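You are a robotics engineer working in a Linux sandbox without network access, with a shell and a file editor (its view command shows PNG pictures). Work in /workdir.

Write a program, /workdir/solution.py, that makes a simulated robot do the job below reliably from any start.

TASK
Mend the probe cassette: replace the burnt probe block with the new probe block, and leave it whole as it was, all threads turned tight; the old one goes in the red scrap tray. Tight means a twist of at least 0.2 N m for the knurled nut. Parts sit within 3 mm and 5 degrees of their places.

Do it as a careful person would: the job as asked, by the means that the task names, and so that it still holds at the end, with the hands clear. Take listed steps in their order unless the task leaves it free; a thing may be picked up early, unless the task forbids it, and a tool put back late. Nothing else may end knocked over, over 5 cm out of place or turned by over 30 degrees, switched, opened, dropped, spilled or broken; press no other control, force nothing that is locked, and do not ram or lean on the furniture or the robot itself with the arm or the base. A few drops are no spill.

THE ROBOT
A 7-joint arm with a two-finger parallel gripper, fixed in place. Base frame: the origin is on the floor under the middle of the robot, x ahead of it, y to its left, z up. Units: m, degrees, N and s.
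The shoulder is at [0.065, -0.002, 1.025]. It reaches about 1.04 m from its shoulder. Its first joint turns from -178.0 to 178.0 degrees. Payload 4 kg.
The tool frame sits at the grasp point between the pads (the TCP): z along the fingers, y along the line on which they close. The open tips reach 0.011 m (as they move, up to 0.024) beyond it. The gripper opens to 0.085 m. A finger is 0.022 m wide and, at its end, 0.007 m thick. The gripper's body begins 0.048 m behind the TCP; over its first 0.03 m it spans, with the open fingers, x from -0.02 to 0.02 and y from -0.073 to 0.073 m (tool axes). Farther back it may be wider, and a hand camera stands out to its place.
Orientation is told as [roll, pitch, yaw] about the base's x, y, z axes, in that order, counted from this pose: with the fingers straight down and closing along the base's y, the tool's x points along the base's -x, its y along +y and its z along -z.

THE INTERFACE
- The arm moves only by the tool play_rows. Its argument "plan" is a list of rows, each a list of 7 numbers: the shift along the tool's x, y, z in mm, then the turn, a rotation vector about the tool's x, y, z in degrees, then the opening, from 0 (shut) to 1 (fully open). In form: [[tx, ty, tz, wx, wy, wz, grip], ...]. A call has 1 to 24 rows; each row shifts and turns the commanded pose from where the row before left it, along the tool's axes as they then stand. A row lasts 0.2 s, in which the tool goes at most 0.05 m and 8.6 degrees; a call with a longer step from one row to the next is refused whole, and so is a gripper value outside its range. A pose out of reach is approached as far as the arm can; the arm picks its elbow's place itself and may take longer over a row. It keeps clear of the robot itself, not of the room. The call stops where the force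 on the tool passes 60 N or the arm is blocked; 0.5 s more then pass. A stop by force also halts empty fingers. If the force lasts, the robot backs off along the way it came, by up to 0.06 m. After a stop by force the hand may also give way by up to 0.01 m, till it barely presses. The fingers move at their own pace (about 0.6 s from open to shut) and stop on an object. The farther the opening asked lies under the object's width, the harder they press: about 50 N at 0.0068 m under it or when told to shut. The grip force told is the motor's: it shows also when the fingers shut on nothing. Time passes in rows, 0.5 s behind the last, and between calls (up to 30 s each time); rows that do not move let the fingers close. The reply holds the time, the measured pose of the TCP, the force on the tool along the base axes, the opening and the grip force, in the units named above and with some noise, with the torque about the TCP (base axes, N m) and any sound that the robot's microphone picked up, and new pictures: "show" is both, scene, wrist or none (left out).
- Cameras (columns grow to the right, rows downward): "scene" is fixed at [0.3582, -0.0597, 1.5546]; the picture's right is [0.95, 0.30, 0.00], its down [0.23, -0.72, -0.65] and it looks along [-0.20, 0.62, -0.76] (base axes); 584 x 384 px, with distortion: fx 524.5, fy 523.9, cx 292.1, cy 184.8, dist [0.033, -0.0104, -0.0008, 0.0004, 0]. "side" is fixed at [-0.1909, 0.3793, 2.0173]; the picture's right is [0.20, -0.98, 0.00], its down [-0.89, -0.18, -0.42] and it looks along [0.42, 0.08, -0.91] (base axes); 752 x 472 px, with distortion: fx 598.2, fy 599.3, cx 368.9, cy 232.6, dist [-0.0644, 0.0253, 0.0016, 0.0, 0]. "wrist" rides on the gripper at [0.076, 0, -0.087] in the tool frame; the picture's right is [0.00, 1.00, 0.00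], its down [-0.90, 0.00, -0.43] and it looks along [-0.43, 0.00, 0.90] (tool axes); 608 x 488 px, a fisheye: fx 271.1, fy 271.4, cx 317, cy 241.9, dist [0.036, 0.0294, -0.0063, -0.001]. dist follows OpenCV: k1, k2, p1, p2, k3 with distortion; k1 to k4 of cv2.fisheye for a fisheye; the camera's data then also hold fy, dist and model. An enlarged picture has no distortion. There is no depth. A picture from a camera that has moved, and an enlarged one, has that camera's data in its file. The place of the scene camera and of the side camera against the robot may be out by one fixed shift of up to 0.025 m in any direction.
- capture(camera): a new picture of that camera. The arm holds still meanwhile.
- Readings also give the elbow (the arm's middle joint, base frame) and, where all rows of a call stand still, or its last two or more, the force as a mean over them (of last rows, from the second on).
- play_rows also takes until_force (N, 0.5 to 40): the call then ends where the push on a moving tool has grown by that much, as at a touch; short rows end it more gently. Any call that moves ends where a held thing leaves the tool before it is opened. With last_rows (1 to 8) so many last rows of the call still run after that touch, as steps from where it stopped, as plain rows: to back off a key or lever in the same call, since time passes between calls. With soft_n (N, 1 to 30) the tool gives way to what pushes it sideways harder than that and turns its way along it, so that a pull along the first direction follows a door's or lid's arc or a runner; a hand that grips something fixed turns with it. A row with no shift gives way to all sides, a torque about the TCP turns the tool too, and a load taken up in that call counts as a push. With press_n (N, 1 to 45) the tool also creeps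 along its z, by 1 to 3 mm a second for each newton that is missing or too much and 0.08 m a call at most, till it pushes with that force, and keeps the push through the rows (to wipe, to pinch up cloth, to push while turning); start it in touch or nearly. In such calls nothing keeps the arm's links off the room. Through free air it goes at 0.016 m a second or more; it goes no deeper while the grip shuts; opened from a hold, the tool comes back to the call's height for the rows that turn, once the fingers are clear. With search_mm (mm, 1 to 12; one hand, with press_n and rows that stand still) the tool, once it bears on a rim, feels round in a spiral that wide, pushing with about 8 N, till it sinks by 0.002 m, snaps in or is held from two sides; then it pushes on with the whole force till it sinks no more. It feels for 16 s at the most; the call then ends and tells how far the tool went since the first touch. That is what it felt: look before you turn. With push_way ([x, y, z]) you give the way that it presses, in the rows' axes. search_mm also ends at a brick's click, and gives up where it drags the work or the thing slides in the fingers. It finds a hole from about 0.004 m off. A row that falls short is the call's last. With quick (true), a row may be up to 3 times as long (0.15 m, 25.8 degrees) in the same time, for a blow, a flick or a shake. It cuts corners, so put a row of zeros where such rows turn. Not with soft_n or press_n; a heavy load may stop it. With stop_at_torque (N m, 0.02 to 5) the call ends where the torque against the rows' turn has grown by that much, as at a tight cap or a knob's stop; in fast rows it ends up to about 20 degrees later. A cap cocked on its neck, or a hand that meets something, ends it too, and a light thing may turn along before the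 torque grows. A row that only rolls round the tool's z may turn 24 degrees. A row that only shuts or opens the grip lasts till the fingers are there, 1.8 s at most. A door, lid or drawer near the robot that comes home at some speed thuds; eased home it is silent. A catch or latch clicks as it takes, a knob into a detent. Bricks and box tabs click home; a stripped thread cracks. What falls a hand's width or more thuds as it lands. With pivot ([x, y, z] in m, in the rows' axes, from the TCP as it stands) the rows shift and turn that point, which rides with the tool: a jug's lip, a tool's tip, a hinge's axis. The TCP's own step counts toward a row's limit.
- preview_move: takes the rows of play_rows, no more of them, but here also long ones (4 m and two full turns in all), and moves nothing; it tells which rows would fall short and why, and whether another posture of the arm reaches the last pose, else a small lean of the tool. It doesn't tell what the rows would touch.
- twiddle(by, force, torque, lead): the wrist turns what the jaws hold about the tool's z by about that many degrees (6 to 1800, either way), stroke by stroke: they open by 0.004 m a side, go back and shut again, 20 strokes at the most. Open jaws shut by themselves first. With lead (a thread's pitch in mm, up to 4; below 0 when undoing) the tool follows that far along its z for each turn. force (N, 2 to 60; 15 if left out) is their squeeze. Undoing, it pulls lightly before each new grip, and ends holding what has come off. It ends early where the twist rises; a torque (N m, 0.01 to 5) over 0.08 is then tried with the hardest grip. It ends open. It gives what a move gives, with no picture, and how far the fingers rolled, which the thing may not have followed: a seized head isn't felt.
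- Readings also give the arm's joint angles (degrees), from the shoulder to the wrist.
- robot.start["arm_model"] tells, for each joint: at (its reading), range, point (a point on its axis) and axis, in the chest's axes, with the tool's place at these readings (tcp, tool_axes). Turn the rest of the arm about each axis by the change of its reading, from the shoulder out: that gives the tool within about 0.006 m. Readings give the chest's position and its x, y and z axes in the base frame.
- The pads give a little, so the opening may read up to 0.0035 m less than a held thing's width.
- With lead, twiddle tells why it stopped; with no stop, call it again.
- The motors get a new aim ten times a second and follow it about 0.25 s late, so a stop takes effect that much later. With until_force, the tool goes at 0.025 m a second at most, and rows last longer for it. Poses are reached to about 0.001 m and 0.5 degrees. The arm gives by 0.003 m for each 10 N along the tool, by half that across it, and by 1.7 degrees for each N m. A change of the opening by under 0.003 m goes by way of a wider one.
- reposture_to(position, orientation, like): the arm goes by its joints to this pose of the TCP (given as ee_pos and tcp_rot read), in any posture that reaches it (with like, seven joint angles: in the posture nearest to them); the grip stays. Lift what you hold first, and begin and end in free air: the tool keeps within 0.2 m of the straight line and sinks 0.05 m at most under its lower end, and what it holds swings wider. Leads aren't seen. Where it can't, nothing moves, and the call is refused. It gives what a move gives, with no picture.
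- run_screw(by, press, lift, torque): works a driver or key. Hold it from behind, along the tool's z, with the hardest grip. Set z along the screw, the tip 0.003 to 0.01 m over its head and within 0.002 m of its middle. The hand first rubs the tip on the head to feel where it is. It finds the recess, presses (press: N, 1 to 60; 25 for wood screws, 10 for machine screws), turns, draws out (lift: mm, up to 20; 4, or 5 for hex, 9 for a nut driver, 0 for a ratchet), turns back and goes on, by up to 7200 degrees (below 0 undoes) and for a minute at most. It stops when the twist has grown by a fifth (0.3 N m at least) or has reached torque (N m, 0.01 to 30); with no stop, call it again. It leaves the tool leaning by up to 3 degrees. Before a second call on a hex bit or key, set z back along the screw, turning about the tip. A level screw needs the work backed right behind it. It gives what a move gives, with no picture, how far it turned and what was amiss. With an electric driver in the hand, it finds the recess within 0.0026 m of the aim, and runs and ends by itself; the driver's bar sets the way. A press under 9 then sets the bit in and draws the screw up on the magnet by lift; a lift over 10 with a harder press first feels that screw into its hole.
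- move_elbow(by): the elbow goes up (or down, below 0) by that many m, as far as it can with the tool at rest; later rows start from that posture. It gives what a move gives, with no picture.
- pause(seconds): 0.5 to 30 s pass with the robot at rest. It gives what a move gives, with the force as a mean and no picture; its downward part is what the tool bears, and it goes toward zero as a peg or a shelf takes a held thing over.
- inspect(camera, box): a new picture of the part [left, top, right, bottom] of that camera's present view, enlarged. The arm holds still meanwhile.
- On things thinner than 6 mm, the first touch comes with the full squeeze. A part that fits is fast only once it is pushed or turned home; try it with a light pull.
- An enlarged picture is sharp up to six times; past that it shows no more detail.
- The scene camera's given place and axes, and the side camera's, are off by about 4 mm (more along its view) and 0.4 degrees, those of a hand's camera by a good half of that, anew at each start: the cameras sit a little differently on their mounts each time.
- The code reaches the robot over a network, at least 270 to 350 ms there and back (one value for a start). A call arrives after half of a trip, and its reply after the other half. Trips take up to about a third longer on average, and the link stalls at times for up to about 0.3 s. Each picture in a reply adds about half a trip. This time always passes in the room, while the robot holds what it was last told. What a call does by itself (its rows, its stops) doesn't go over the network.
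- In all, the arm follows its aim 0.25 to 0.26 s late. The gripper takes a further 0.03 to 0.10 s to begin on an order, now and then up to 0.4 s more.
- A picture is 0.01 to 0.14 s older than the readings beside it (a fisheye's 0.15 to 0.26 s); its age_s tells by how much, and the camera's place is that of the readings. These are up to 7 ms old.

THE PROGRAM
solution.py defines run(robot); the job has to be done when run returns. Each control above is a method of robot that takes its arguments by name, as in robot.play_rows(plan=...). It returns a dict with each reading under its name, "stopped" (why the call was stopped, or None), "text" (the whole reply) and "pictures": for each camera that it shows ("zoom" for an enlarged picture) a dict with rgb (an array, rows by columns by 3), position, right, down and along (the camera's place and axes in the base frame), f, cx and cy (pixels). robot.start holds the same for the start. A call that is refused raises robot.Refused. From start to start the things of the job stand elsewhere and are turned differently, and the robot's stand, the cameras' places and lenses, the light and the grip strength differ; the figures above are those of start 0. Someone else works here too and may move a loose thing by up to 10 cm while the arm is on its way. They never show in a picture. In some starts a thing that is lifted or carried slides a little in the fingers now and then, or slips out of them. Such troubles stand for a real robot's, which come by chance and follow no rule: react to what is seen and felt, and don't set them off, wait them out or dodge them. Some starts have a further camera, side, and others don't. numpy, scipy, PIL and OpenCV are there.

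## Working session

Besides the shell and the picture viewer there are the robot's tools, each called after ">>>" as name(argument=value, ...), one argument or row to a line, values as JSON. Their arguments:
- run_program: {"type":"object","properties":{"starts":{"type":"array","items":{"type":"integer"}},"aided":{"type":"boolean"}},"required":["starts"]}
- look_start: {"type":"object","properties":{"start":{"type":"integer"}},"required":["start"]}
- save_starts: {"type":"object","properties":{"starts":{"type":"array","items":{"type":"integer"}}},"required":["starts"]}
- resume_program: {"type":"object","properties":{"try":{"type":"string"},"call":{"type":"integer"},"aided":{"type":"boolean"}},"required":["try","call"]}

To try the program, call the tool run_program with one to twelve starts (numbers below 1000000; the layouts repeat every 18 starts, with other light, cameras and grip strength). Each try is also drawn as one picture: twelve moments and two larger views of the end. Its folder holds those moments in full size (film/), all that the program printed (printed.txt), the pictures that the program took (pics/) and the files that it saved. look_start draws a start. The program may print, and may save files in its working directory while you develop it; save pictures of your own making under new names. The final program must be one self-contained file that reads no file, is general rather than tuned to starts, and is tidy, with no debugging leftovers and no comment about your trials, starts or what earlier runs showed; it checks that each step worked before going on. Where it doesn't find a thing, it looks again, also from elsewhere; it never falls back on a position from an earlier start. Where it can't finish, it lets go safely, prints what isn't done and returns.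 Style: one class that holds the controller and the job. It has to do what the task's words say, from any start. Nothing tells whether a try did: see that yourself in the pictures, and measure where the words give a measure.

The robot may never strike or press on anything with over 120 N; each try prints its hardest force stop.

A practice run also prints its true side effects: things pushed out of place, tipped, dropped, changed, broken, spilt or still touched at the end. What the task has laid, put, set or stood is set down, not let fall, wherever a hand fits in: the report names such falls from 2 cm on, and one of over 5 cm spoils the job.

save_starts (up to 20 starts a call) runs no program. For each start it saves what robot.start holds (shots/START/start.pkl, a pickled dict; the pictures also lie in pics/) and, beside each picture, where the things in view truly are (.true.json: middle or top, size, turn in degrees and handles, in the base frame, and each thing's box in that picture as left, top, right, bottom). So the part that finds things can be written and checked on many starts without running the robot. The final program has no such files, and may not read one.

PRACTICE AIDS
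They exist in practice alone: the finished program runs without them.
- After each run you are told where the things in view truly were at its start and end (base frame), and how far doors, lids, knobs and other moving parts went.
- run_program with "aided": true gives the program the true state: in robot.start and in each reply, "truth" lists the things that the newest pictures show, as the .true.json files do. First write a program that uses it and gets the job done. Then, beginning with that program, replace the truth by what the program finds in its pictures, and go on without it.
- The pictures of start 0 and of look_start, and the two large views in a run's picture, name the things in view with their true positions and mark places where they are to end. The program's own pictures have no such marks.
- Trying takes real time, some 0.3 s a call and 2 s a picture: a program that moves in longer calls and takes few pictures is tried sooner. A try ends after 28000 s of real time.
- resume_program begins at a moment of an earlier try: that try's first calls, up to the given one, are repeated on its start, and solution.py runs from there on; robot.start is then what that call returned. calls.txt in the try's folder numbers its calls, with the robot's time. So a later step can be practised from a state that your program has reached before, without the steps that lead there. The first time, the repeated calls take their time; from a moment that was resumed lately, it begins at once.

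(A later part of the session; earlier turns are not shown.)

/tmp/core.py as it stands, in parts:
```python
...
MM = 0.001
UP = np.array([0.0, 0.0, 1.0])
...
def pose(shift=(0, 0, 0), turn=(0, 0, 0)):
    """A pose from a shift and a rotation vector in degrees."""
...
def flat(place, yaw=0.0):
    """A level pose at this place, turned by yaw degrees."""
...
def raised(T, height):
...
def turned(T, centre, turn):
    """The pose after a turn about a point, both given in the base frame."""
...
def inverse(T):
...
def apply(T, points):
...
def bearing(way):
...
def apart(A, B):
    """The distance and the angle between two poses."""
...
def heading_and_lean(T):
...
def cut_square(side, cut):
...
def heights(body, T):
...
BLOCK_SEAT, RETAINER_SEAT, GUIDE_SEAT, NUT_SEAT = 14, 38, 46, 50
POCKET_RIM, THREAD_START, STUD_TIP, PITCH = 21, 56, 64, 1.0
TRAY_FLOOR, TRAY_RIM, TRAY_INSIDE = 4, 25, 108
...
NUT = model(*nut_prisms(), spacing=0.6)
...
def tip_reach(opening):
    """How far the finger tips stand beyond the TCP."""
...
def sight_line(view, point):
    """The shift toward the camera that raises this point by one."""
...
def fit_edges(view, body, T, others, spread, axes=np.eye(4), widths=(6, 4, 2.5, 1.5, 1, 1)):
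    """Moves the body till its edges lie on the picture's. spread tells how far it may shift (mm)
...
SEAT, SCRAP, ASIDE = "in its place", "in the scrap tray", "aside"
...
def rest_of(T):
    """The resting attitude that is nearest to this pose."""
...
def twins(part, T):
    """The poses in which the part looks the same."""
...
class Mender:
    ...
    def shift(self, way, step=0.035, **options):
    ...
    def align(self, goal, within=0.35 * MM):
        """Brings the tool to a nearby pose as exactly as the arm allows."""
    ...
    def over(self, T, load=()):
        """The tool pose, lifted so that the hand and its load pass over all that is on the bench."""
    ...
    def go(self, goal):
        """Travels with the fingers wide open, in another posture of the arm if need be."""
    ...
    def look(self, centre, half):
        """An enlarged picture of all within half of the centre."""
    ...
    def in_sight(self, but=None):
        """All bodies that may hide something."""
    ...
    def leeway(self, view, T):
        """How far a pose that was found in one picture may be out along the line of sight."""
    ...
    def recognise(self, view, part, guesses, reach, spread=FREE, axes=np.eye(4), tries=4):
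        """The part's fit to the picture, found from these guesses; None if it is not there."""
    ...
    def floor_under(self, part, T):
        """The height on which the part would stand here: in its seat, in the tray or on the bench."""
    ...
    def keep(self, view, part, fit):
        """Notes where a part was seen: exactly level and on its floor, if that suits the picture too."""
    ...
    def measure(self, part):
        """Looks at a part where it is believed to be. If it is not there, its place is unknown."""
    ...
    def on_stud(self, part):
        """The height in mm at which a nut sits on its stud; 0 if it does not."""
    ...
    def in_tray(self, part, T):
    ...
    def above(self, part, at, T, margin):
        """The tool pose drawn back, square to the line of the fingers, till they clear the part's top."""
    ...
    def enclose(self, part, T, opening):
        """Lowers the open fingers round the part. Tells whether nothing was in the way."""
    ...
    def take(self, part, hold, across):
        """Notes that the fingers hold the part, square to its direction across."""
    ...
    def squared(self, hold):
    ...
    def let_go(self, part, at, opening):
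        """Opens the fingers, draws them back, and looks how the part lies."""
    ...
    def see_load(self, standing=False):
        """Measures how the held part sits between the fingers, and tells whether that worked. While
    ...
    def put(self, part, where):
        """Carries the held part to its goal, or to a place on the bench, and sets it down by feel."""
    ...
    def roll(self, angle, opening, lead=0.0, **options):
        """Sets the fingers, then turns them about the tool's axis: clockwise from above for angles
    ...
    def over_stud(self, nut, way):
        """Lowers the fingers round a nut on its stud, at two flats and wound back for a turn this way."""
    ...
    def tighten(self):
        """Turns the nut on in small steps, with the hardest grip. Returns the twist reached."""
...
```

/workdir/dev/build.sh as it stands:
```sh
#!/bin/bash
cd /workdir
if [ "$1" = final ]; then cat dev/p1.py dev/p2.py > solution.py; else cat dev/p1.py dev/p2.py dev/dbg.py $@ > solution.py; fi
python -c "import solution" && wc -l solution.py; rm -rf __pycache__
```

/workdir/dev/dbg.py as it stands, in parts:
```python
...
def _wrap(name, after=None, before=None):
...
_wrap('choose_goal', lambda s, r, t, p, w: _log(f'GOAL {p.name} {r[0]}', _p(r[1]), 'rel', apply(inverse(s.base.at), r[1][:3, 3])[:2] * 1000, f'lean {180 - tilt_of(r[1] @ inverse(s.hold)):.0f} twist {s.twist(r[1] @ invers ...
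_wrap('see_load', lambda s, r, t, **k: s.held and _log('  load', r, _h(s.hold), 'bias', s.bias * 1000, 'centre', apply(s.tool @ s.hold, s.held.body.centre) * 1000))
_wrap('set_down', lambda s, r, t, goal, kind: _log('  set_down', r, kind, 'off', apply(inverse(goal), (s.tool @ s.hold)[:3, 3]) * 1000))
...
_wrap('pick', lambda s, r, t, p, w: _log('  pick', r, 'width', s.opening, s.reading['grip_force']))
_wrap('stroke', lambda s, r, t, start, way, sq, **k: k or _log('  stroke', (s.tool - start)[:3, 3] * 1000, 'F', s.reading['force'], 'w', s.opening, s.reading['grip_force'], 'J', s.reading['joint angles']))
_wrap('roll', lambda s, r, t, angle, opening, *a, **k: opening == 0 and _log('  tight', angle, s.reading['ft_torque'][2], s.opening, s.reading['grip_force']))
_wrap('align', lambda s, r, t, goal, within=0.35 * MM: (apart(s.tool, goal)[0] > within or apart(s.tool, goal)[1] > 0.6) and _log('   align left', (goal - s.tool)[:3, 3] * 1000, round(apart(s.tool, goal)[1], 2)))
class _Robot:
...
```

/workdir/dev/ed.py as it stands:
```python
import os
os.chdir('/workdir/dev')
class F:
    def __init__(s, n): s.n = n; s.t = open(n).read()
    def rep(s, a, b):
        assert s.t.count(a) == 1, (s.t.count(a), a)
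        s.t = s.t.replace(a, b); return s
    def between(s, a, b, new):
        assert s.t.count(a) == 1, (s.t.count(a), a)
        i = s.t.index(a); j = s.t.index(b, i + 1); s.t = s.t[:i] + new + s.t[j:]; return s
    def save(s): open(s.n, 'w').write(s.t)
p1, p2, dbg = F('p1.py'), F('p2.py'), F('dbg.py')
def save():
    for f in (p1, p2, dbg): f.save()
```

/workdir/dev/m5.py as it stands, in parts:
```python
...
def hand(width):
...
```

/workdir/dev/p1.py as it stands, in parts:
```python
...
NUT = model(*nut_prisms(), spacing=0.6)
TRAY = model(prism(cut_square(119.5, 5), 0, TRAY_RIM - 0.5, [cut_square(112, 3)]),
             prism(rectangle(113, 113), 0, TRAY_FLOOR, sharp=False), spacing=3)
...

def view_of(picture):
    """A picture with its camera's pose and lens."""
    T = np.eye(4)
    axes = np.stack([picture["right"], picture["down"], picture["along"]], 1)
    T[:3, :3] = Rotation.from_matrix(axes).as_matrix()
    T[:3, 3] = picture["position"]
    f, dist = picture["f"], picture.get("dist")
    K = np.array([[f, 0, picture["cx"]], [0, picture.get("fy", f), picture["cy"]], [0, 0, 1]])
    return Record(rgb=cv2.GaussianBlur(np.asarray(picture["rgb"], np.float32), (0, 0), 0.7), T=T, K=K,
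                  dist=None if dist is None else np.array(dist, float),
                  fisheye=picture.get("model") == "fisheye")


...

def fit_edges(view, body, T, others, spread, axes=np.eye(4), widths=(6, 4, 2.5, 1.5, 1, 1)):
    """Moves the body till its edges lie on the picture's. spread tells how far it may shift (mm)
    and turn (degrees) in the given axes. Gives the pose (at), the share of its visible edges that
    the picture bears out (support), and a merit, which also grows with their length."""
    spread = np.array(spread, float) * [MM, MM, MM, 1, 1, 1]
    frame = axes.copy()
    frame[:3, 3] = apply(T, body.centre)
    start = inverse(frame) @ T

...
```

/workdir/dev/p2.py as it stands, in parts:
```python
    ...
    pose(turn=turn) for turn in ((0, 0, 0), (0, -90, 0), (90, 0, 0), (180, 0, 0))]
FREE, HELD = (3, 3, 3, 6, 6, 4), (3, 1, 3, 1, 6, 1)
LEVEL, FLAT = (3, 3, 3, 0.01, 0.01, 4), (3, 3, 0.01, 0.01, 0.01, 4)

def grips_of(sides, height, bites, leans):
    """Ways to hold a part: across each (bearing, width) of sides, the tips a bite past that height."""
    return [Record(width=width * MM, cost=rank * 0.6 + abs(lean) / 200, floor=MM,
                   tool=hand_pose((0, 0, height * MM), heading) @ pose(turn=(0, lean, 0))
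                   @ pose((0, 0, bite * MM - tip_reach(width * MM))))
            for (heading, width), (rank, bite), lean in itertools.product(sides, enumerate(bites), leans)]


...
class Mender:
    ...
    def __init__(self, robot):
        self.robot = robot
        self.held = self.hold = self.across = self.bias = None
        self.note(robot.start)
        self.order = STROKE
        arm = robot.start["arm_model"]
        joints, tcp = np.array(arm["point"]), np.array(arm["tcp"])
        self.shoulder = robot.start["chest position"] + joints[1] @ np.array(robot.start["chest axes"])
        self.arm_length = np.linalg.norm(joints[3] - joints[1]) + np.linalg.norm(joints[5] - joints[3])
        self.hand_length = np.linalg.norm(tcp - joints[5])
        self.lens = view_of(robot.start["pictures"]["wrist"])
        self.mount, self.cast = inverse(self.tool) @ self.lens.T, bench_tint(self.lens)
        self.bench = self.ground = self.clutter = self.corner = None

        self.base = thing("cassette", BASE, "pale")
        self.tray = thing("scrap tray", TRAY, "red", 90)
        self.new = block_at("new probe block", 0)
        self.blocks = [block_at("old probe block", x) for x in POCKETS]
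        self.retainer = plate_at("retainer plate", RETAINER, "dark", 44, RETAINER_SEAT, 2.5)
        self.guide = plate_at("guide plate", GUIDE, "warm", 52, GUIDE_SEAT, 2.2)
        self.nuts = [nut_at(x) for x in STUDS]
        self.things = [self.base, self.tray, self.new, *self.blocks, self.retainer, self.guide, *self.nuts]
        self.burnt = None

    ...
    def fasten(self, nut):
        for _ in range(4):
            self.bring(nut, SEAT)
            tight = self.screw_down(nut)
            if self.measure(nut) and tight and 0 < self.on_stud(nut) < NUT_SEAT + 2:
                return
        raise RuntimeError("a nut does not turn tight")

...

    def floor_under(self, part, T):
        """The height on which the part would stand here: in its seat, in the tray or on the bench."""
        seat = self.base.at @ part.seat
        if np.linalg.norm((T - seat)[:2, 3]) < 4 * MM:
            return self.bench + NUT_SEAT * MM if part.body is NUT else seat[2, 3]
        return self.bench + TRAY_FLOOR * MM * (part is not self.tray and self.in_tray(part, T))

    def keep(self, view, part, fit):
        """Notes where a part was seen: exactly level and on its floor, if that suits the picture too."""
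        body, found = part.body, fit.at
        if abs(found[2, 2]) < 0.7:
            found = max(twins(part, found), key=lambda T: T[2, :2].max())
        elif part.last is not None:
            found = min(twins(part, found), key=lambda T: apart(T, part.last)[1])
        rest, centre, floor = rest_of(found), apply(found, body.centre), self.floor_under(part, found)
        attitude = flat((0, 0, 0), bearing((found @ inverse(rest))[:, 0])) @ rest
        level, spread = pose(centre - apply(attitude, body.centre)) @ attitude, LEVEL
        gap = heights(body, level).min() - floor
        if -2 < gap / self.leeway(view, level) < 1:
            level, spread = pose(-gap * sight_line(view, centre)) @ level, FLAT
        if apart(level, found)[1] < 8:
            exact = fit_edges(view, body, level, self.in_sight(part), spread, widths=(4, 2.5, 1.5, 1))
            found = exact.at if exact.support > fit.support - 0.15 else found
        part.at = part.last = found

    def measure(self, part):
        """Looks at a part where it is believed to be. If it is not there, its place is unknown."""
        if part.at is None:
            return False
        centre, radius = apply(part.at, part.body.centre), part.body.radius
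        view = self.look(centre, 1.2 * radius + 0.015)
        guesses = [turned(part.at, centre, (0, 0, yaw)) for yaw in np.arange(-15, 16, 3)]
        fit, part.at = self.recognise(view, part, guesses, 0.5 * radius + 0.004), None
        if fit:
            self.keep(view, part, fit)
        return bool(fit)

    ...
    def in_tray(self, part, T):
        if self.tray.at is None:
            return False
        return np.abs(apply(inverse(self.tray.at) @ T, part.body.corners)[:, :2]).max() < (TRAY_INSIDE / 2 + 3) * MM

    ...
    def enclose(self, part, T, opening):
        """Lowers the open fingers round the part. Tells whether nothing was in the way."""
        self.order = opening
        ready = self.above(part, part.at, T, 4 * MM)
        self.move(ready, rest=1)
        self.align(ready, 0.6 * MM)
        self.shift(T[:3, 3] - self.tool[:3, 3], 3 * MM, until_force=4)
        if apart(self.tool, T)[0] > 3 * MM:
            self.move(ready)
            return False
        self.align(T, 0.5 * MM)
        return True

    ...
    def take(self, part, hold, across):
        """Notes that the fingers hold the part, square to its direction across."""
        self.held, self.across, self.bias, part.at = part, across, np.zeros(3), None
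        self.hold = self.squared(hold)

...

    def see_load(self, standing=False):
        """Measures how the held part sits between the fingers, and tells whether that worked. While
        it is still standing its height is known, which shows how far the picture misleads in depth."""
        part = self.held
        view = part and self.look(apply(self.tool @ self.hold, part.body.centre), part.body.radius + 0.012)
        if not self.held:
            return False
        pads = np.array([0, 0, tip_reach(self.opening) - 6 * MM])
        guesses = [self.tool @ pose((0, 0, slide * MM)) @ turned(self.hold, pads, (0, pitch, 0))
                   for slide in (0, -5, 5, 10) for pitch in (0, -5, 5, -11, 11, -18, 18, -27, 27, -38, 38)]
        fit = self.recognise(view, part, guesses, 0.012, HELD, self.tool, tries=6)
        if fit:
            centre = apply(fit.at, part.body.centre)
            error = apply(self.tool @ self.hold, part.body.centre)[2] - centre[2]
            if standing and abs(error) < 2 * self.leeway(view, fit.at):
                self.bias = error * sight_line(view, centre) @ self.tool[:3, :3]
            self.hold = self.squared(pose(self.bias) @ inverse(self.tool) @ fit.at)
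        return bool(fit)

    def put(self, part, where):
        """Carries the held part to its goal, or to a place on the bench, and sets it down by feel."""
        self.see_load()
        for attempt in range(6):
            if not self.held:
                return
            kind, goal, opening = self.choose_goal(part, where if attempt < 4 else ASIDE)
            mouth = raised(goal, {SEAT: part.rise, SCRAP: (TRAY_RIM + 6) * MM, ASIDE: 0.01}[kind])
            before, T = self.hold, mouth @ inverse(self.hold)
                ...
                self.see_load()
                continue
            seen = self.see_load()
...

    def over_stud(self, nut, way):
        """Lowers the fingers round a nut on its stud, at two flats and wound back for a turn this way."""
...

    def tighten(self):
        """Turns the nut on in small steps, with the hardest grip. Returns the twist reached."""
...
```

>>> run_program(
  starts=[7],
  aided=true,
)

```text
start 7: the program ran to its end; ended at 159 s after 115 calls; force stops 0; side effects: none; picture: runs/014_start7/film.png
truly, at the start (base frame, m): probe block middle [0.348, 0.554, 0.775], turned -45.0 degrees; probe block middle [0.399, 0.503, 0.775], turned -45.0 degrees; new probe block middle [0.333, 0.481, 0.761], turned 141.0 degrees; retainer plate middle [0.373, 0.529, 0.782], turned -45.0 degrees; guide plate middle [0.373, 0.529, 0.793], turned -45.0 degrees; knurled nut middle [0.321, 0.581, 0.799], turned -45.0 degrees; knurled nut middle [0.426, 0.477, 0.799], turned -45.0 degrees; burnt probe block middle [0.373, 0.529, 0.775], turned -45.0 degrees; red scrap tray top [0.585, 0.444, 0.744], turned -45.0 degrees
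truly, at the end (base frame, m): probe block middle [0.348, 0.554, 0.775], turned -45.0 degrees; probe block middle [0.399, 0.503, 0.775], turned -45.0 degrees; new probe block middle [0.333, 0.481, 0.761], turned 141.0 degrees; guide plate middle [0.373, 0.529, 0.793], turned -45.0 degrees; knurled nut middle [0.321, 0.581, 0.799], turned -45.0 degrees; knurled nut middle [0.426, 0.477, 0.799], turned -45.0 degrees; burnt probe block middle [0.373, 0.529, 0.775], turned -45.0 degrees; red scrap tray top [0.585, 0.444, 0.744], turned -45.0 degrees; power relay middle [0.815, 0.2, 0.757], turned -55.0 degrees; scrap tray middle [0.585, 0.444, 0.752], turned -45.0 degrees; power relay middle [0.865, 0.25, 0.757], turned -50.0 degrees; relay kit tray middle [0.9, 0.221, 0.746], turned -45.0 degrees
.2  0. ] pos [ 486.6  100.4  847.3]
   124.0 n1 r0 {} meas-cmd [-0.6  0.8 -2.6] [-0.1 -0.2  0. ] pos [ 487.4  101.8  847.4]
   125.0 n1 r0 {} meas-cmd [-0.6  0.2 -2.7] [-0.1 -0.2  0. ] pos [ 487.4  101.7  847.3]
   126.1 n1 r0 {} meas-cmd [-0.1  1.2 -3.7] [-0.1 -0.2  0. ] pos [ 487.9  103.2  846.3]
   127.1 n1 r0 {} meas-cmd [-0.   1.7 -2.5] [-0.1 -0.2  0. ] pos [ 488.   104.2  847.5]
   128.9 n0 r5 {} meas-cmd [-0.   1.6 -2.6] [-0.1 -0.2  0. ] pos [ 488.   104.1  847.4]
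   129.9 n1 r0 {} meas-cmd [-0.2  0.9 -2.5] [-0.1 -0.2  0. ] pos [ 487.8  102.9  847.5]
   131.0 n1 r0 {} meas-cmd [-0.2  1.5 -2.5] [-0.1 -0.2  0. ] pos [ 487.8  103.   847.5]
   132.0 n1 r0 {} meas-cmd [ 0.5  0.6 -2.6] [-0.1 -0.2  0. ] pos [ 488.5  101.6  847.4]
   133.0 n1 r0 {} meas-cmd [ 0.5  1.2 -2.6] [-0.1 -0.2  0. ] pos [ 488.5  101.7  847.4]
   134.0 n1 r0 {} meas-cmd [ 0.2  0.8 -2.4] [-0.1 -0.1  0. ] pos [ 488.2  100.8  847.6]
   135.8 n0 r5 {} meas-cmd [ 0.6  0.8 -1.6] [-0.1 -0.2  0. ] pos [ 488.6  100.8  848.4]
small steps x
   136.9 n1 r0 {} meas-cmd [ 0.1  0.8 -1.6] [-0.1 -0.2  0. ] pos [ 488.6  100.8  848.4]
   137.9 n1 r0 {} meas-cmd [-0.4  0.8 -1.6] [-0.1 -0.2  0. ] pos [ 488.6  100.8  848.4]
   138.9 n1 r0 {} meas-cmd [-0.   0.9 -2.6] [-0.1 -0.2  0. ] pos [ 489.5  100.9  847.4]
   139.9 n1 r0 {} meas-cmd [-0.3  1.1 -1.5] [-0.1 -0.2  0. ] pos [ 489.7  101.1  848.5]
   141.8 n0 r5 {} meas-cmd [-0.4  1.  -1.6] [-0.1 -0.2  0. ] pos [ 489.6  101.   848.4]
guarded down
   143.8 n6 r0 {'until_force': 4} meas-cmd [ 0.5 -0.1 -2.8] [-0.1 -0.1  0. ] pos [ 490.5   99.9  829.2]
   144.9 n0 r1 {} meas-cmd [ 0.5  0.2 -2.6] [-0.1 -0.2  0. ] pos [ 490.5  100.2  829.4]
   145.9 n0 r1 {} meas-cmd [ 0.5  0.2 -2.6] [-0.1 -0.2  0. ] pos [ 490.5  100.2  829.4]
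guarded down
   148.7 n10 r0 {'until_force': 4} meas-cmd [ 0.3  0.6 -2.1] [-0.1 -0.1  0. ] pos [ 490.3  100.6  817.9]
   149.7 n0 r1 {} meas-cmd [ 0.3  0.7 -1.9] [-0.1 -0.2  0. ] pos [ 490.3  100.7  818.1]
   150.8 n0 r1 {} meas-cmd [ 0.3  0.7 -1.9] [-0.1 -0.2  0. ] pos [ 490.3  100.7  818.1]
up
   151.8 n1 r0 {} meas-cmd [ 0.2 -0.3 -1.1] [ 0.1 -0.3 -0. ] pos [ 490.2   99.7  838.9]
down slowly
   154.2 n8 r0 {} meas-cmd [ 0.1 -0.3 -2.7] [-0.1 -0.1  0. ] pos [ 490.1   99.7  827.3]
   155.8 n4 r0 {} meas-cmd [ 0.2 -0.2 -2.5] [-0.1 -0.2  0. ] pos [ 490.2   99.8  822.5]
   157.4 n4 r0 {} meas-cmd [-0.1  0.4 -3.1] [-0.1 -0.1  0. ] pos [ 489.9  100.4  816.9]
   158.7 n2 r0 {} meas-cmd [ 0.7  0.9 -1.5] [-0.  -0.3  0. ] pos [ 490.7  100.9  878.5]
```

```bash
cd /workdir/runs; cat 014_start7/printed.txt | cut -c1-130
```

```text
PLACE (0.237, 0.504, 0.9)
     4.2 n16 r0 {} meas-cmd [ 1.2  0.2  0.7] [-0.2  0.2 -0.2] pos [ 238.2  504.2  900.7]
     5.2 n0 r1 {} meas-cmd [ 0.9  0.1  1. ] [-0.2  0.   0.1] pos [ 237.9  504.1  901. ]
     6.3 n0 r1 {} meas-cmd [ 0.9  0.1  0.9] [-0.2  0.   0.1] pos [ 237.9  504.1  900.9]
     7.3 n0 r1 {} meas-cmd [ 0.9  0.1  0.9] [-0.2  0.   0.1] pos [ 237.9  504.1  900.9]
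     8.3 n0 r1 {} meas-cmd [ 0.9  0.1  0.9] [-0.2  0.   0.1] pos [ 237.9  504.1  900.9]
    11.2 n0 r10 {} meas-cmd [ 0.9  0.1  0.9] [-0.2  0.   0.1] pos [ 237.9  504.1  900.9]
down
    12.2 n1 r0 {} meas-cmd [-1.9 -1.8 -1.1] [-0.1  0.1  0. ] pos [ 235.1  502.2  868.9]
    13.2 n0 r1 {} meas-cmd [-1.9 -1.7 -1. ] [-0.1  0.1  0.1] pos [ 235.1  502.3  869. ]
    14.3 n0 r1 {} meas-cmd [-1.9 -1.7 -1. ] [-0.1  0.1  0.1] pos [ 235.1  502.3  869. ]
    15.4 n0 r1 {} meas-cmd [-1.9 -1.7 -1. ] [-0.1  0.1  0.1] pos [ 235.1  502.3  869. ]
small steps y
    16.4 n1 r0 {} meas-cmd [-1.1 -1.2 -1. ] [-0.1  0.1  0.1] pos [ 235.9  503.3  869. ]
    17.5 n1 r0 {} meas-cmd [-1.5 -0.4 -0.9] [-0.1  0.1  0.1] pos [ 235.5  504.6  869.1]
    18.5 n1 r0 {} meas-cmd [-0.4 -0.1 -0.8] [-0.1  0.1  0.1] pos [ 236.6  505.4  869.2]
    19.5 n1 r0 {} meas-cmd [-0.9  0.1 -1.1] [-0.1  0.1  0.1] pos [ 236.1  506.1  868.9]
    20.6 n1 r0 {} meas-cmd [-0.9 -0.3 -0.1] [-0.1  0.1  0.1] pos [ 236.1  506.2  869.9]
    22.4 n0 r5 {} meas-cmd [-0.9 -0.4 -0.2] [-0.1  0.1  0.1] pos [ 236.1  506.1  869.8]
    23.4 n1 r0 {} meas-cmd [-0.9  0.1 -0.1] [-0.1  0.1  0.1] pos [ 236.1  506.1  869.9]
    24.4 n1 r0 {} meas-cmd [-0.9 -0.4 -1. ] [-0.1  0.1  0. ] pos [ 236.1  505.1  869. ]
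    25.4 n1 r0 {} meas-cmd [-0.6  0.7 -0.4] [-0.1  0.1  0.1] pos [ 236.4  505.7  869.6]
    26.4 n1 r0 {} meas-cmd [-0.6  1.2 -0.4] [-0.1  0.1  0.1] pos [ 236.4  505.7  869.6]
    27.4 n1 r0 {} meas-cmd [-0.6  1.7 -0.4] [-0.1  0.1  0.1] pos [ 236.4  505.7  869.6]
    29.3 n0 r5 {} meas-cmd [-0.7  0.7 -0.5] [-0.1  0.1  0.1] pos [ 236.3  504.7  869.5]
small steps x
    30.4 n1 r0 {} meas-cmd [-0.   1.  -0.4] [-0.1  0.1  0.1] pos [ 237.5  505.   869.6]
    31.4 n1 r0 {} meas-cmd [-0.6  0.9 -0.5] [-0.1  0.1  0.1] pos [ 237.4  504.9  869.5]
    32.5 n1 r0 {} meas-cmd [ 0.4  0.1 -0.6] [-0.1  0.1  0.1] pos [ 238.9  504.1  869.4]
    33.5 n1 r0 {} meas-cmd [-0.2  0.3 -0.4] [-0.1  0.1  0.1] pos [ 238.8  504.3  869.6]
    35.3 n0 r5 {} meas-cmd [-0.2  0.2 -0.5] [-0.1  0.1  0.1] pos [ 238.8  504.2  869.5]
guarded down
    37.3 n6 r0 {'until_force': 4} meas-cmd [-0.1  1.2 -1.1] [-0.1  0.1  0.1] pos [ 238.9  505.2  850.9]
    38.3 n0 r1 {} meas-cmd [-0.1  1.4 -0.6] [-0.1  0.1  0.1] pos [ 238.9  505.4  851.4]
    39.3 n0 r1 {} meas-cmd [-0.1  1.3 -0.7] [-0.1  0.1  0.1] pos [ 238.9  505.3  851.3]
guarded down
    42.2 n10 r0 {'until_force': 4} meas-cmd [-0.3  0.2 -0.8] [-0.1  0.1  0.1] pos [ 238.7  504.2  839.2]
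    43.2 n0 r1 {} meas-cmd [-0.2  0.4 -0.5] [-0.1  0.1  0.1] pos [ 238.8  504.4  839.5]
    44.2 n0 r1 {} meas-cmd [-0.2  0.3 -0.6] [-0.1  0.1  0.1] pos [ 238.8  504.3  839.4]
up
    45.2 n1 r0 {} meas-cmd [-0.6 -0.4 -2. ] [ 0.   0.   0.1] pos [ 238.4  503.6  858. ]
down slowly
    47.7 n8 r0 {} meas-cmd [ 0.7  0.7 -0.5] [-0.1  0.1  0.1] pos [ 239.7  504.7  849.5]
    49.4 n4 r0 {} meas-cmd [-0.3 -0.3 -1.9] [-0.1  0.1  0.1] pos [ 238.7  503.7  843.1]
    51.0 n4 r0 {} meas-cmd [-0.  -0.  -0.1] [-0.1  0.1  0.1] pos [ 239.   504.   839.9]
    52.2 n2 r0 {} meas-cmd [ 0.3 -0.7 -0. ] [ 0.   0.   0.1] pos [ 239.3  503.3  900. ]
PLACE (0.321, 0.581, 0.88)
    55.2 n11 r0 {} meas-cmd [ 1.8 -0.6 -2. ] [-0.1 -0.2  0.4] pos [ 322.8  580.4  878. ]
    56.3 n0 r1 {} meas-cmd [ 1.  -0.1 -1.3] [ 0.1 -0.2  0.2] pos [ 322.   580.9  878.7]
    57.3 n0 r1 {} meas-cmd [ 1.  -0.1 -1.4] [ 0.1 -0.2  0.2] pos [ 322.   580.9  878.6]
    58.4 n0 r1 {} meas-cmd [ 1.  -0.1 -1.4] [ 0.1 -0.2  0.2] pos [ 322.   580.9  878.6]
    59.4 n0 r1 {} meas-cmd [ 1.  -0.1 -1.4] [ 0.1 -0.2  0.2] pos [ 322.   580.9  878.6]
    62.2 n0 r10 {} meas-cmd [ 1.  -0.1 -1.4] [ 0.1 -0.2  0.2] pos [ 322.   580.9  878.6]
down
    63.4 n1 r0 {} meas-cmd [-1.3  2.6  0.3] [ 0.  -0.3  0.3] pos [ 319.7  583.6  850.3]
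    64.4 n0 r1 {} meas-cmd [-1.2  2.9  0. ] [ 0.1 -0.2  0.2] pos [ 319.8  583.9  850. ]
    65.5 n0 r1 {} meas-cmd [-1.2  2.9  0.1] [ 0.1 -0.2  0.2] pos [ 319.8  583.9  850.1]
    66.5 n0 r1 {} meas-cmd [-1.2  2.9  0.1] [ 0.1 -0.2  0.2] pos [ 319.8  583.9  850.1]
small steps y
    67.6 n1 r0 {} meas-cmd [-1.2  2.3 -0.9] [ 0.1 -0.2  0.2] pos [ 319.8  583.8  849.1]
    68.6 n1 r0 {} meas-cmd [-1.1  1.8 -0.9] [ 0.1 -0.2  0.2] pos [ 319.9  583.8  849.1]
    69.6 n1 r0 {} meas-cmd [-1.1  1.3 -0.9] [ 0.1 -0.2  0.2] pos [ 319.9  583.8  849.1]
    70.8 n1 r0 {} meas-cmd [ 0.   1.1 -0.9] [ 0.1 -0.2  0.2] pos [ 321.   584.1  849.1]
    71.9 n1 r0 {} meas-cmd [ 0.   0.6 -0.9] [ 0.1 -0.2  0.2] pos [ 321.   584.1  849.1]
    73.8 n0 r5 {} meas-cmd [ 0.   0.6 -0.9] [ 0.1 -0.2  0.2] pos [ 321.   584.1  849.1]
    74.8 n1 r0 {} meas-cmd [-0.1  1.1 -0.9] [ 0.1 -0.2  0.2] pos [ 320.9  584.1  849.1]
    75.8 n1 r0 {} meas-cmd [ 0.1  0.6 -0.9] [ 0.1 -0.2  0.2] pos [ 321.1  583.1  849.1]
    76.8 n1 r0 {} meas-cmd [-0.9  0.9 -0.9] [ 0.1 -0.2  0.3] pos [ 320.1  582.9  849.1]
    77.8 n1 r0 {} meas-cmd [-0.8  1.3 -1. ] [ 0.1 -0.2  0.2] pos [ 320.2  582.8  849. ]
    78.8 n1 r0 {} meas-cmd [-0.6  0.8 -1.3] [ 0.1 -0.2  0.2] pos [ 320.4  581.8  848.7]
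    80.7 n0 r5 {} meas-cmd [-0.6  0.9 -1.3] [ 0.1 -0.2  0.2] pos [ 320.4  581.9  848.7]
small steps x
    81.7 n1 r0 {} meas-cmd [-1.1  0.9 -1.3] [ 0.1 -0.2  0.2] pos [ 320.4  581.9  848.7]
    82.7 n1 r0 {} meas-cmd [-1.6  0.9 -1.3] [ 0.1 -0.2  0.2] pos [ 320.4  581.9  848.7]
    83.8 n1 r0 {} meas-cmd [-0.8  0.  -1.1] [ 0.1 -0.2  0.2] pos [ 321.7  581.   848.9]
    84.8 n1 r0 {} meas-cmd [-0.3  0.4 -0.9] [ 0.1 -0.2  0.2] pos [ 322.7  581.4  849.1]
    86.6 n0 r5 {} meas-cmd [-0.3  0.8 -1.5] [ 0.1 -0.2  0.2] pos [ 322.7  581.8  848.5]
guarded down
    88.6 n6 r0 {'until_force': 4} meas-cmd [-1.   1.5 -1.9] [-0.1 -0.2  0.3] pos [ 322.   582.5  830.1]
    89.6 n0 r1 {} meas-cmd [-1.   1.5 -1.1] [ 0.1 -0.2  0.2] pos [ 322.   582.5  830.9]
    90.7 n0 r1 {} meas-cmd [-1.   1.5 -1.2] [ 0.1 -0.2  0.2] pos [ 322.   582.5  830.8]
guarded down
    93.6 n10 r0 {'until_force': 4} meas-cmd [-0.1 -0.1 -1.1] [ 0.1 -0.2  0.2] pos [ 322.9  580.9  818.9]
    94.6 n0 r1 {} meas-cmd [-0.1  0.1 -0.8] [ 0.1 -0.2  0.2] pos [ 322.9  581.1  819.2]
    95.7 n0 r1 {} meas-cmd [-0.1  0.1 -0.8] [ 0.1 -0.2  0.2] pos [ 322.9  581.1  819.2]
up
    96.7 n1 r0 {} meas-cmd [-1.7 -1.2 -1. ] [ 0.1 -0.2  0.3] pos [ 321.3  579.8  839. ]
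down slowly
    99.1 n8 r0 {} meas-cmd [-0.8  1.1 -1.4] [ 0.1 -0.2  0.3] pos [ 322.2  582.1  828.6]
   100.8 n4 r0 {} meas-cmd [-0.3  0.  -1.4] [ 0.1 -0.2  0.2] pos [ 322.7  581.   823.6]
   102.5 n4 r0 {} meas-cmd [-0.9 -0.1 -2.2] [ 0.1 -0.2  0.2] pos [ 322.1  580.9  817.8]
   103.7 n2 r0 {} meas-cmd [-1.4 -0.1 -0.3] [ 0.1 -0.2  0.3] pos [ 321.6  580.9  879.7]
PLACE (0.488, 0.1, 0.88)
   110.9 n28 r0 {} meas-cmd [ 1.  -0.3 -1.3] [-0.1 -0.2  0.1] pos [ 489.    99.7  878.7]
   112.0 n0 r1 {} meas-cmd [ 0.5  0.  -1.5] [-0.1 -0.2  0. ] pos [ 488.5  100.   878.5]
   113.0 n0 r1 {} meas-cmd [ 0.5  0.  -1.5] [-0.1 -0.2  0. ] pos [ 488.5  100.   878.5]
   114.0 n0 r1 {} meas-cmd [ 0.5  0.  -1.5] [-0.1 -0.2  0. ] pos [ 488.5  100.   878.5]
   115.1 n0 r1 {} meas-cmd [ 0.5  0.  -1.5] [-0.1 -0.2  0. ] pos [ 488.5  100.   878.5]
   117.9 n0 r10 {} meas-cmd [ 0.5  0.  -1.5] [-0.1 -0.2  0. ] pos [ 488.5  100.   878.5]
down
   118.9 n1 r0 {} meas-cmd [-1.3  0.3 -2.9] [-0.1 -0.1 -0.1] pos [ 486.7  100.3  847.1]
   119.9 n0 r1 {} meas-cmd [-1.4  0.4 -2.6] [-0.1 -0.2  0. ] pos [ 486.6  100.4  847.4]
   121.0 n0 r1 {} meas-cmd [-1.4  0.4 -2.7] [-0.1 -0.2  0. ] pos [ 486.6  100.4  847.3]
   122.0 n0 r1 {} meas-cmd [-1.4  0.4 -2.7] [-0.1 -0.2  0. ] pos [ 486.6  100.4  847.3]
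small steps y
   123.0 n1 r0 {} meas-cmd [-1.4 -0.1 -2.7] [-0.1 -0.2  0. ] pos [ 486.6  100.4  847.3]
   124.0 n1 r0 {} meas-cmd [-0.6  0.8 -2.6] [-0.1 -0.2  0. ] pos [ 487.4  101.8  847.4]
   125.0 n1 r0 {} meas-cmd [-0.6  0.2 -2.7] [-0.1 -0.2  0. ] pos [ 487.4  101.7  847.3]
   126.1 n1 r0 {} meas-cmd [-0.1  1.2 -3.7] [-0.1 -0.2  0. ] pos [ 487.9  103.2  846.3]
   127.1 n1 r0 {} meas-cmd [-0.   1.7 -2.5] [-0.1 -0.2  0. ] pos [ 488.   104.2  847.5]
   128.9 n0 r5 {} meas-cmd [-0.   1.6 -2.6] [-0.1 -0.2  0. ] pos [ 488.   104.1  847.4]
   129.9 n1 r0 {} meas-cmd [-0.2  0.9 -2.5] [-0.1 -0.2  0. ] pos [ 487.8  102.9  847.5]
   131.0 n1 r0 {} meas-cmd [-0.2  1.5 -2.5] [-0.1 -0.2  0. ] pos [ 487.8  103.   847.5]
   132.0 n1 r0 {} meas-cmd [ 0.5  0.6 -2.6] [-0.1 -0.2  0. ] pos [ 488.5  101.6  847.4]
   133.0 n1 r0 {} meas-cmd [ 0.5  1.2 -2.6] [-0.1 -0.2  0. ] pos [ 488.5  101.7  847.4]
   134.0 n1 r0 {} meas-cmd [ 0.2  0.8 -2.4] [-0.1 -0.1  0. ] pos [ 488.2  100.8  847.6]
   135.8 n0 r5 {} meas-cmd [ 0.6  0.8 -1.6] [-0.1 -0.2  0. ] pos [ 488.6  100.8  848.4]
small steps x
   136.9 n1 r0 {} meas-cmd [ 0.1  0.8 -1.6] [-0.1 -0.2  0. ] pos [ 488.6  100.8  848.4]
   137.9 n1 r0 {} meas-cmd [-0.4  0.8 -1.6] [-0.1 -0.2  0. ] pos [ 488.6  100.8  848.4]
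   138.9 n1 r0 {} meas-cmd [-0.   0.9 -2.6] [-0.1 -0.2  0. ] pos [ 489.5  100.9  847.4]
   139.9 n1 r0 {} meas-cmd [-0.3  1.1 -1.5] [-0.1 -0.2  0. ] pos [ 489.7  101.1  848.5]
   141.8 n0 r5 {} meas-cmd [-0.4  1.  -1.6] [-0.1 -0.2  0. ] pos [ 489.6  101.   848.4]
guarded down
   143.8 n6 r0 {'until_force': 4} meas-cmd [ 0.5 -0.1 -2.8] [-0.1 -0.1  0. ] pos [ 490.5   99.9  829.2]
   144.9 n0 r1 {} meas-cmd [ 0.5  0.2 -2.6] [-0.1 -0.2  0. ] pos [ 490.5  100.2  829.4]
   145.9 n0 r1 {} meas-cmd [ 0.5  0.2 -2.6] [-0.1 -0.2  0. ] pos [ 490.5  100.2  829.4]
guarded down
   148.7 n10 r0 {'until_force': 4} meas-cmd [ 0.3  0.6 -2.1] [-0.1 -0.1  0. ] pos [ 490.3  100.6  817.9]
   149.7 n0 r1 {} meas-cmd [ 0.3  0.7 -1.9] [-0.1 -0.2  0. ] pos [ 490.3  100.7  818.1]
   150.8 n0 r1 {} meas-cmd [ 0.3  0.7 -1.9] [-0.1 -0.2  0. ] pos [ 490.3  100.7  818.1]
up
   151.8 n1 r0 {} meas-cmd [ 0.2 -0.3 -1.1] [ 0.1 -0.3 -0. ] pos [ 490.2   99.7  838.9]
down slowly
   154.2 n8 r0 {} meas-cmd [ 0.1 -0.3 -2.7] [-0.1 -0.1  0. ] pos [ 490.1   99.7  827.3]
   155.8 n4 r0 {} meas-cmd [ 0.2 -0.2 -2.5] [-0.1 -0.2  0. ] pos [ 490.2   99.8  822.5]
   157.4 n4 r0 {} meas-cmd [-0.1  0.4 -3.1] [-0.1 -0.1  0. ] pos [ 489.9  100.4  816.9]
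   158.7 n2 r0 {} meas-cmd [ 0.7  0.9 -1.5] [-0.  -0.3  0. ] pos [ 490.7  100.9  878.5]
```

```bash
cd /workdir/dev && python - <<'E'
from ed import *
p1.rep('cut_square(119.5, 5), 0, TRAY_RIM - 0.5, [cut_square(112, 3)]', 'cut_square(120, 5), 0, TRAY_RIM - 0.5, [cut_square(112.6, 3)]')
p2.between('FREE, HELD =', '\n\ndef grips_of', '''FIXED = 0.01
FREE, HELD = (3, 3, 3, 6, 6, 4), (3, 1, 3, 1, 6, 1)
LEVEL, FLAT = (3, 3, 3, FIXED, FIXED, 4), (3, 3, FIXED, FIXED, FIXED, 4)
SUNK = (FIXED, 1, 3, FIXED, FIXED, 4)
''')
p2.between('    def floor_under(', '    def measure(', '''    def keep(self, view, part, fit):
        """Notes where a part was seen: exactly level, and on its stud or on its floor, if that suits
        the picture too."""
        body, found = part.body, fit.at
        if abs(found[2, 2]) < 0.7:
            found = max(twins(part, found), key=lambda T: T[2, :2].max())
        elif part.last is not None:
            found = min(twins(part, found), key=lambda T: apart(T, part.last)[1])
        rest, centre, seat = rest_of(found), apply(found, body.centre), self.base.at @ part.seat
        attitude = flat((0, 0, 0), bearing((found @ inverse(rest))[:, 0])) @ rest
        level, spread = pose(centre - apply(attitude, body.centre)) @ attitude, LEVEL
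        sight, to_seat = sight_line(view, centre), (seat - level)[:3, 3] * (1, 1, 0)
        seated = np.linalg.norm(to_seat) < 4 * MM
        floor = seat[2, 3] if seated else self.bench + TRAY_FLOOR * MM * self.in_tray(part, found)
        gap = heights(body, level).min() - floor
        if seated and body is NUT:
            level, spread = pose(sight * (to_seat @ sight) / (sight @ sight - 0.97)) @ level, SUNK
        elif -2 < gap / self.leeway(view, level) < 1:
            level, spread = pose(-gap * sight) @ level, FLAT
        if apart(level, found)[1] < 8:
            exact = fit_edges(view, body, level, self.in_sight(part), spread, flat(centre, bearing(sight)), NARROW)
            found = exact.at if exact.support > fit.support - 0.15 else found
        part.at = part.last = found

''')
p1.rep('''widths=(6, 4, 2.5, 1.5, 1, 1)):''', '''widths=WIDE):''')
p1.rep('''def view_of(''', '''WIDE, NARROW = (6, 4, 2.5, 1.5, 1, 1), (3, 2, 1.5, 1)


def view_of(''')
p2.rep('''        if self.tray.at is None:
            return False
        return np.abs(''', '''        if self.tray.at is None or part is self.tray:
            return False
        return np.abs(''')
p2.between('    def see_load(', '    def put(', '''    def see_load(self, standing=False):
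        """Measures how the held part sits between the fingers, and tells whether that worked. One
        picture is vague in depth, so the plainest account that suits it is taken: the part keeps its
        height while it still stands, and later can only have slid down."""
        part = self.held
        view = part and self.look(apply(self.tool @ self.hold, part.body.centre), part.body.radius + 0.012)
        if not self.held:
            return False
        body, believed, others = part.body, self.tool @ self.hold, self.in_sight(part)
        axes = flat((0, 0, 0), bearing(self.tool[:, 1]) + 90)
        way, spread = (axes[:3, 0], FLAT) if standing else (-UP, SUNK)
        plain = max((fit_edges(view, body, pose(way * slide * MM) @ believed, others, spread, axes, NARROW)
                     for slide in (0, 1.5, -1.5, 3, -3, 4.5, 6, 7.5, 9, 10.5, 12)), key=lambda fit: fit.support)
        pads = np.array([0, 0, tip_reach(self.opening) - 6 * MM])
        guesses = [self.tool @ pose((0, 0, slide * MM)) @ turned(self.hold, pads, (0, pitch, 0))
                   for slide in (0, -5, 5, 10) for pitch in (0, -3, 3, -7, 7, -12, 12, -18, 18, -27, 27, -38, 38)]
        fit = self.recognise(view, part, guesses, 0.012, HELD, self.tool, tries=8)
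        if plain.support > (fit.support - 0.1 if fit else 0.62):
            fit = plain
        if fit:
            self.hold = self.squared(inverse(self.tool) @ fit.at)
        return bool(fit)

''')
p2.rep('''        self.held, self.across, self.bias, part.at = part, across, np.zeros(3), None
''', '''        self.held, self.across, part.at = part, across, None
''')
p2.rep('self.across = self.bias = None', 'self.across = None')
p2.rep('''        self.shift(T[:3, 3] - self.tool[:3, 3], 3 * MM, until_force=4)
        if apart(self.tool, T)[0] > 3 * MM:
''', '''        if not self.shift(T[:3, 3] - self.tool[:3, 3], 3 * MM, until_force=4) and self.tool[2, 3] > T[2, 3] + 2 * MM:
''')
p2.rep('for attempt in range(6):', 'for attempt in range(10):').rep('where if attempt < 4 else ASIDE', 'where if attempt < 5 else ASIDE')
p2.rep('''            tight = self.screw_down(nut)
            if self.measure(nut) and tight and 0 < self.on_stud(nut) < NUT_SEAT + 2:''', '''            if self.screw_down(nut) and 0 < self.on_stud(nut) < NUT_SEAT + 2:''')
p2.between('    def over_stud(', '    def tighten(', '''    def over_stud(self, nut, height, way):
        """Lowers the fingers round a nut at this height on its stud, at two flats and wound back for a
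        turn this way. Returns that tool pose; None if something was in the way."""
        nut.at = flat([*(self.base.at @ nut.seat)[:2, 3], self.bench + height * MM], bearing(nut.at[:, 0]))
        grip = min(nut.grips, key=lambda grip: grip.cost)
        start = min((T @ grip.tool for T in twins(nut, nut.at)), key=lambda T: abs(self.twist(T) - way * self.SWING / 2))
        self.go(self.over(self.above(nut, nut.at, start, 0.016)))
        return start if self.enclose(nut, start, self.NUT_OPEN) else None

    def stroke(self, start, way, **options):
        """One stroke on a nut: back to the start with open fingers, grip, turn."""
        self.roll(self.twist(self.tool) - self.twist(start), self.NUT_OPEN)
        self.align(start, 1.2 * MM)
        return self.roll(way * self.SWING, self.NUT_WIDTH - 8 * MM, PITCH, **options)

    def unscrew(self, nut):
        """Undoes a nut till a light pull lifts it off. Tells whether it is in the hand."""
        height, lead = self.on_stud(nut), PITCH * self.SWING / 360
        due = max(1, round((THREAD_START - height) / lead))
        start = self.over_stud(nut, height, -1)
        if start is None:
            return False
        hold = inverse(start) @ nut.at
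        for count in range(due + 6):
            self.stroke(raised(start, min(count, due) * lead * MM), -1)
            if count + 1 >= due and self.opening > self.order + 3 * MM:
                level = self.tool[2, 3]
                self.take(nut, hold, hold[1, :3])
                if self.shift(UP * (nut.rise + 2 * MM), 2 * MM, until_force=6) or not self.held:
                    return self.held is nut
                self.held = None
                self.shift(UP * (level - self.tool[2, 3]))
        self.let_go(nut, self.tool @ hold, self.NUT_OPEN)
        return False

    def screw_down(self, nut):
        """Runs a nut down its stud and tightens it. Tells whether the twist was reached."""
        loose = self.on_stud(nut) > (NUT_SEAT + THREAD_START) / 2
        start = self.over_stud(nut, NUT_SEAT + 1, 1)
        if start is None:
            return False
        if loose:
            self.stroke(start, 1, press_n=3)
        for _ in range(12):
            if not self.stroke(start, 1, stop_at_torque=0.12):
                break
        twist = self.tighten()
        print(f"nut turned to {twist:.2f} N m")
        self.let_go(nut, flat(nut.at[:3, 3], heading_and_lean(self.tool)[0]), self.NUT_OPEN)
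        return twist > self.LEAST_TIGHT

''')
dbg.rep(", 'bias', s.bias * 1000", "")
dbg.rep("start, way, sq, **k", "start, way, **k")
dbg.rep("_wrap('align', ", "0 and _wrap('align', ")
save()
E
./build.sh
```

```text
1432 solution.py
```

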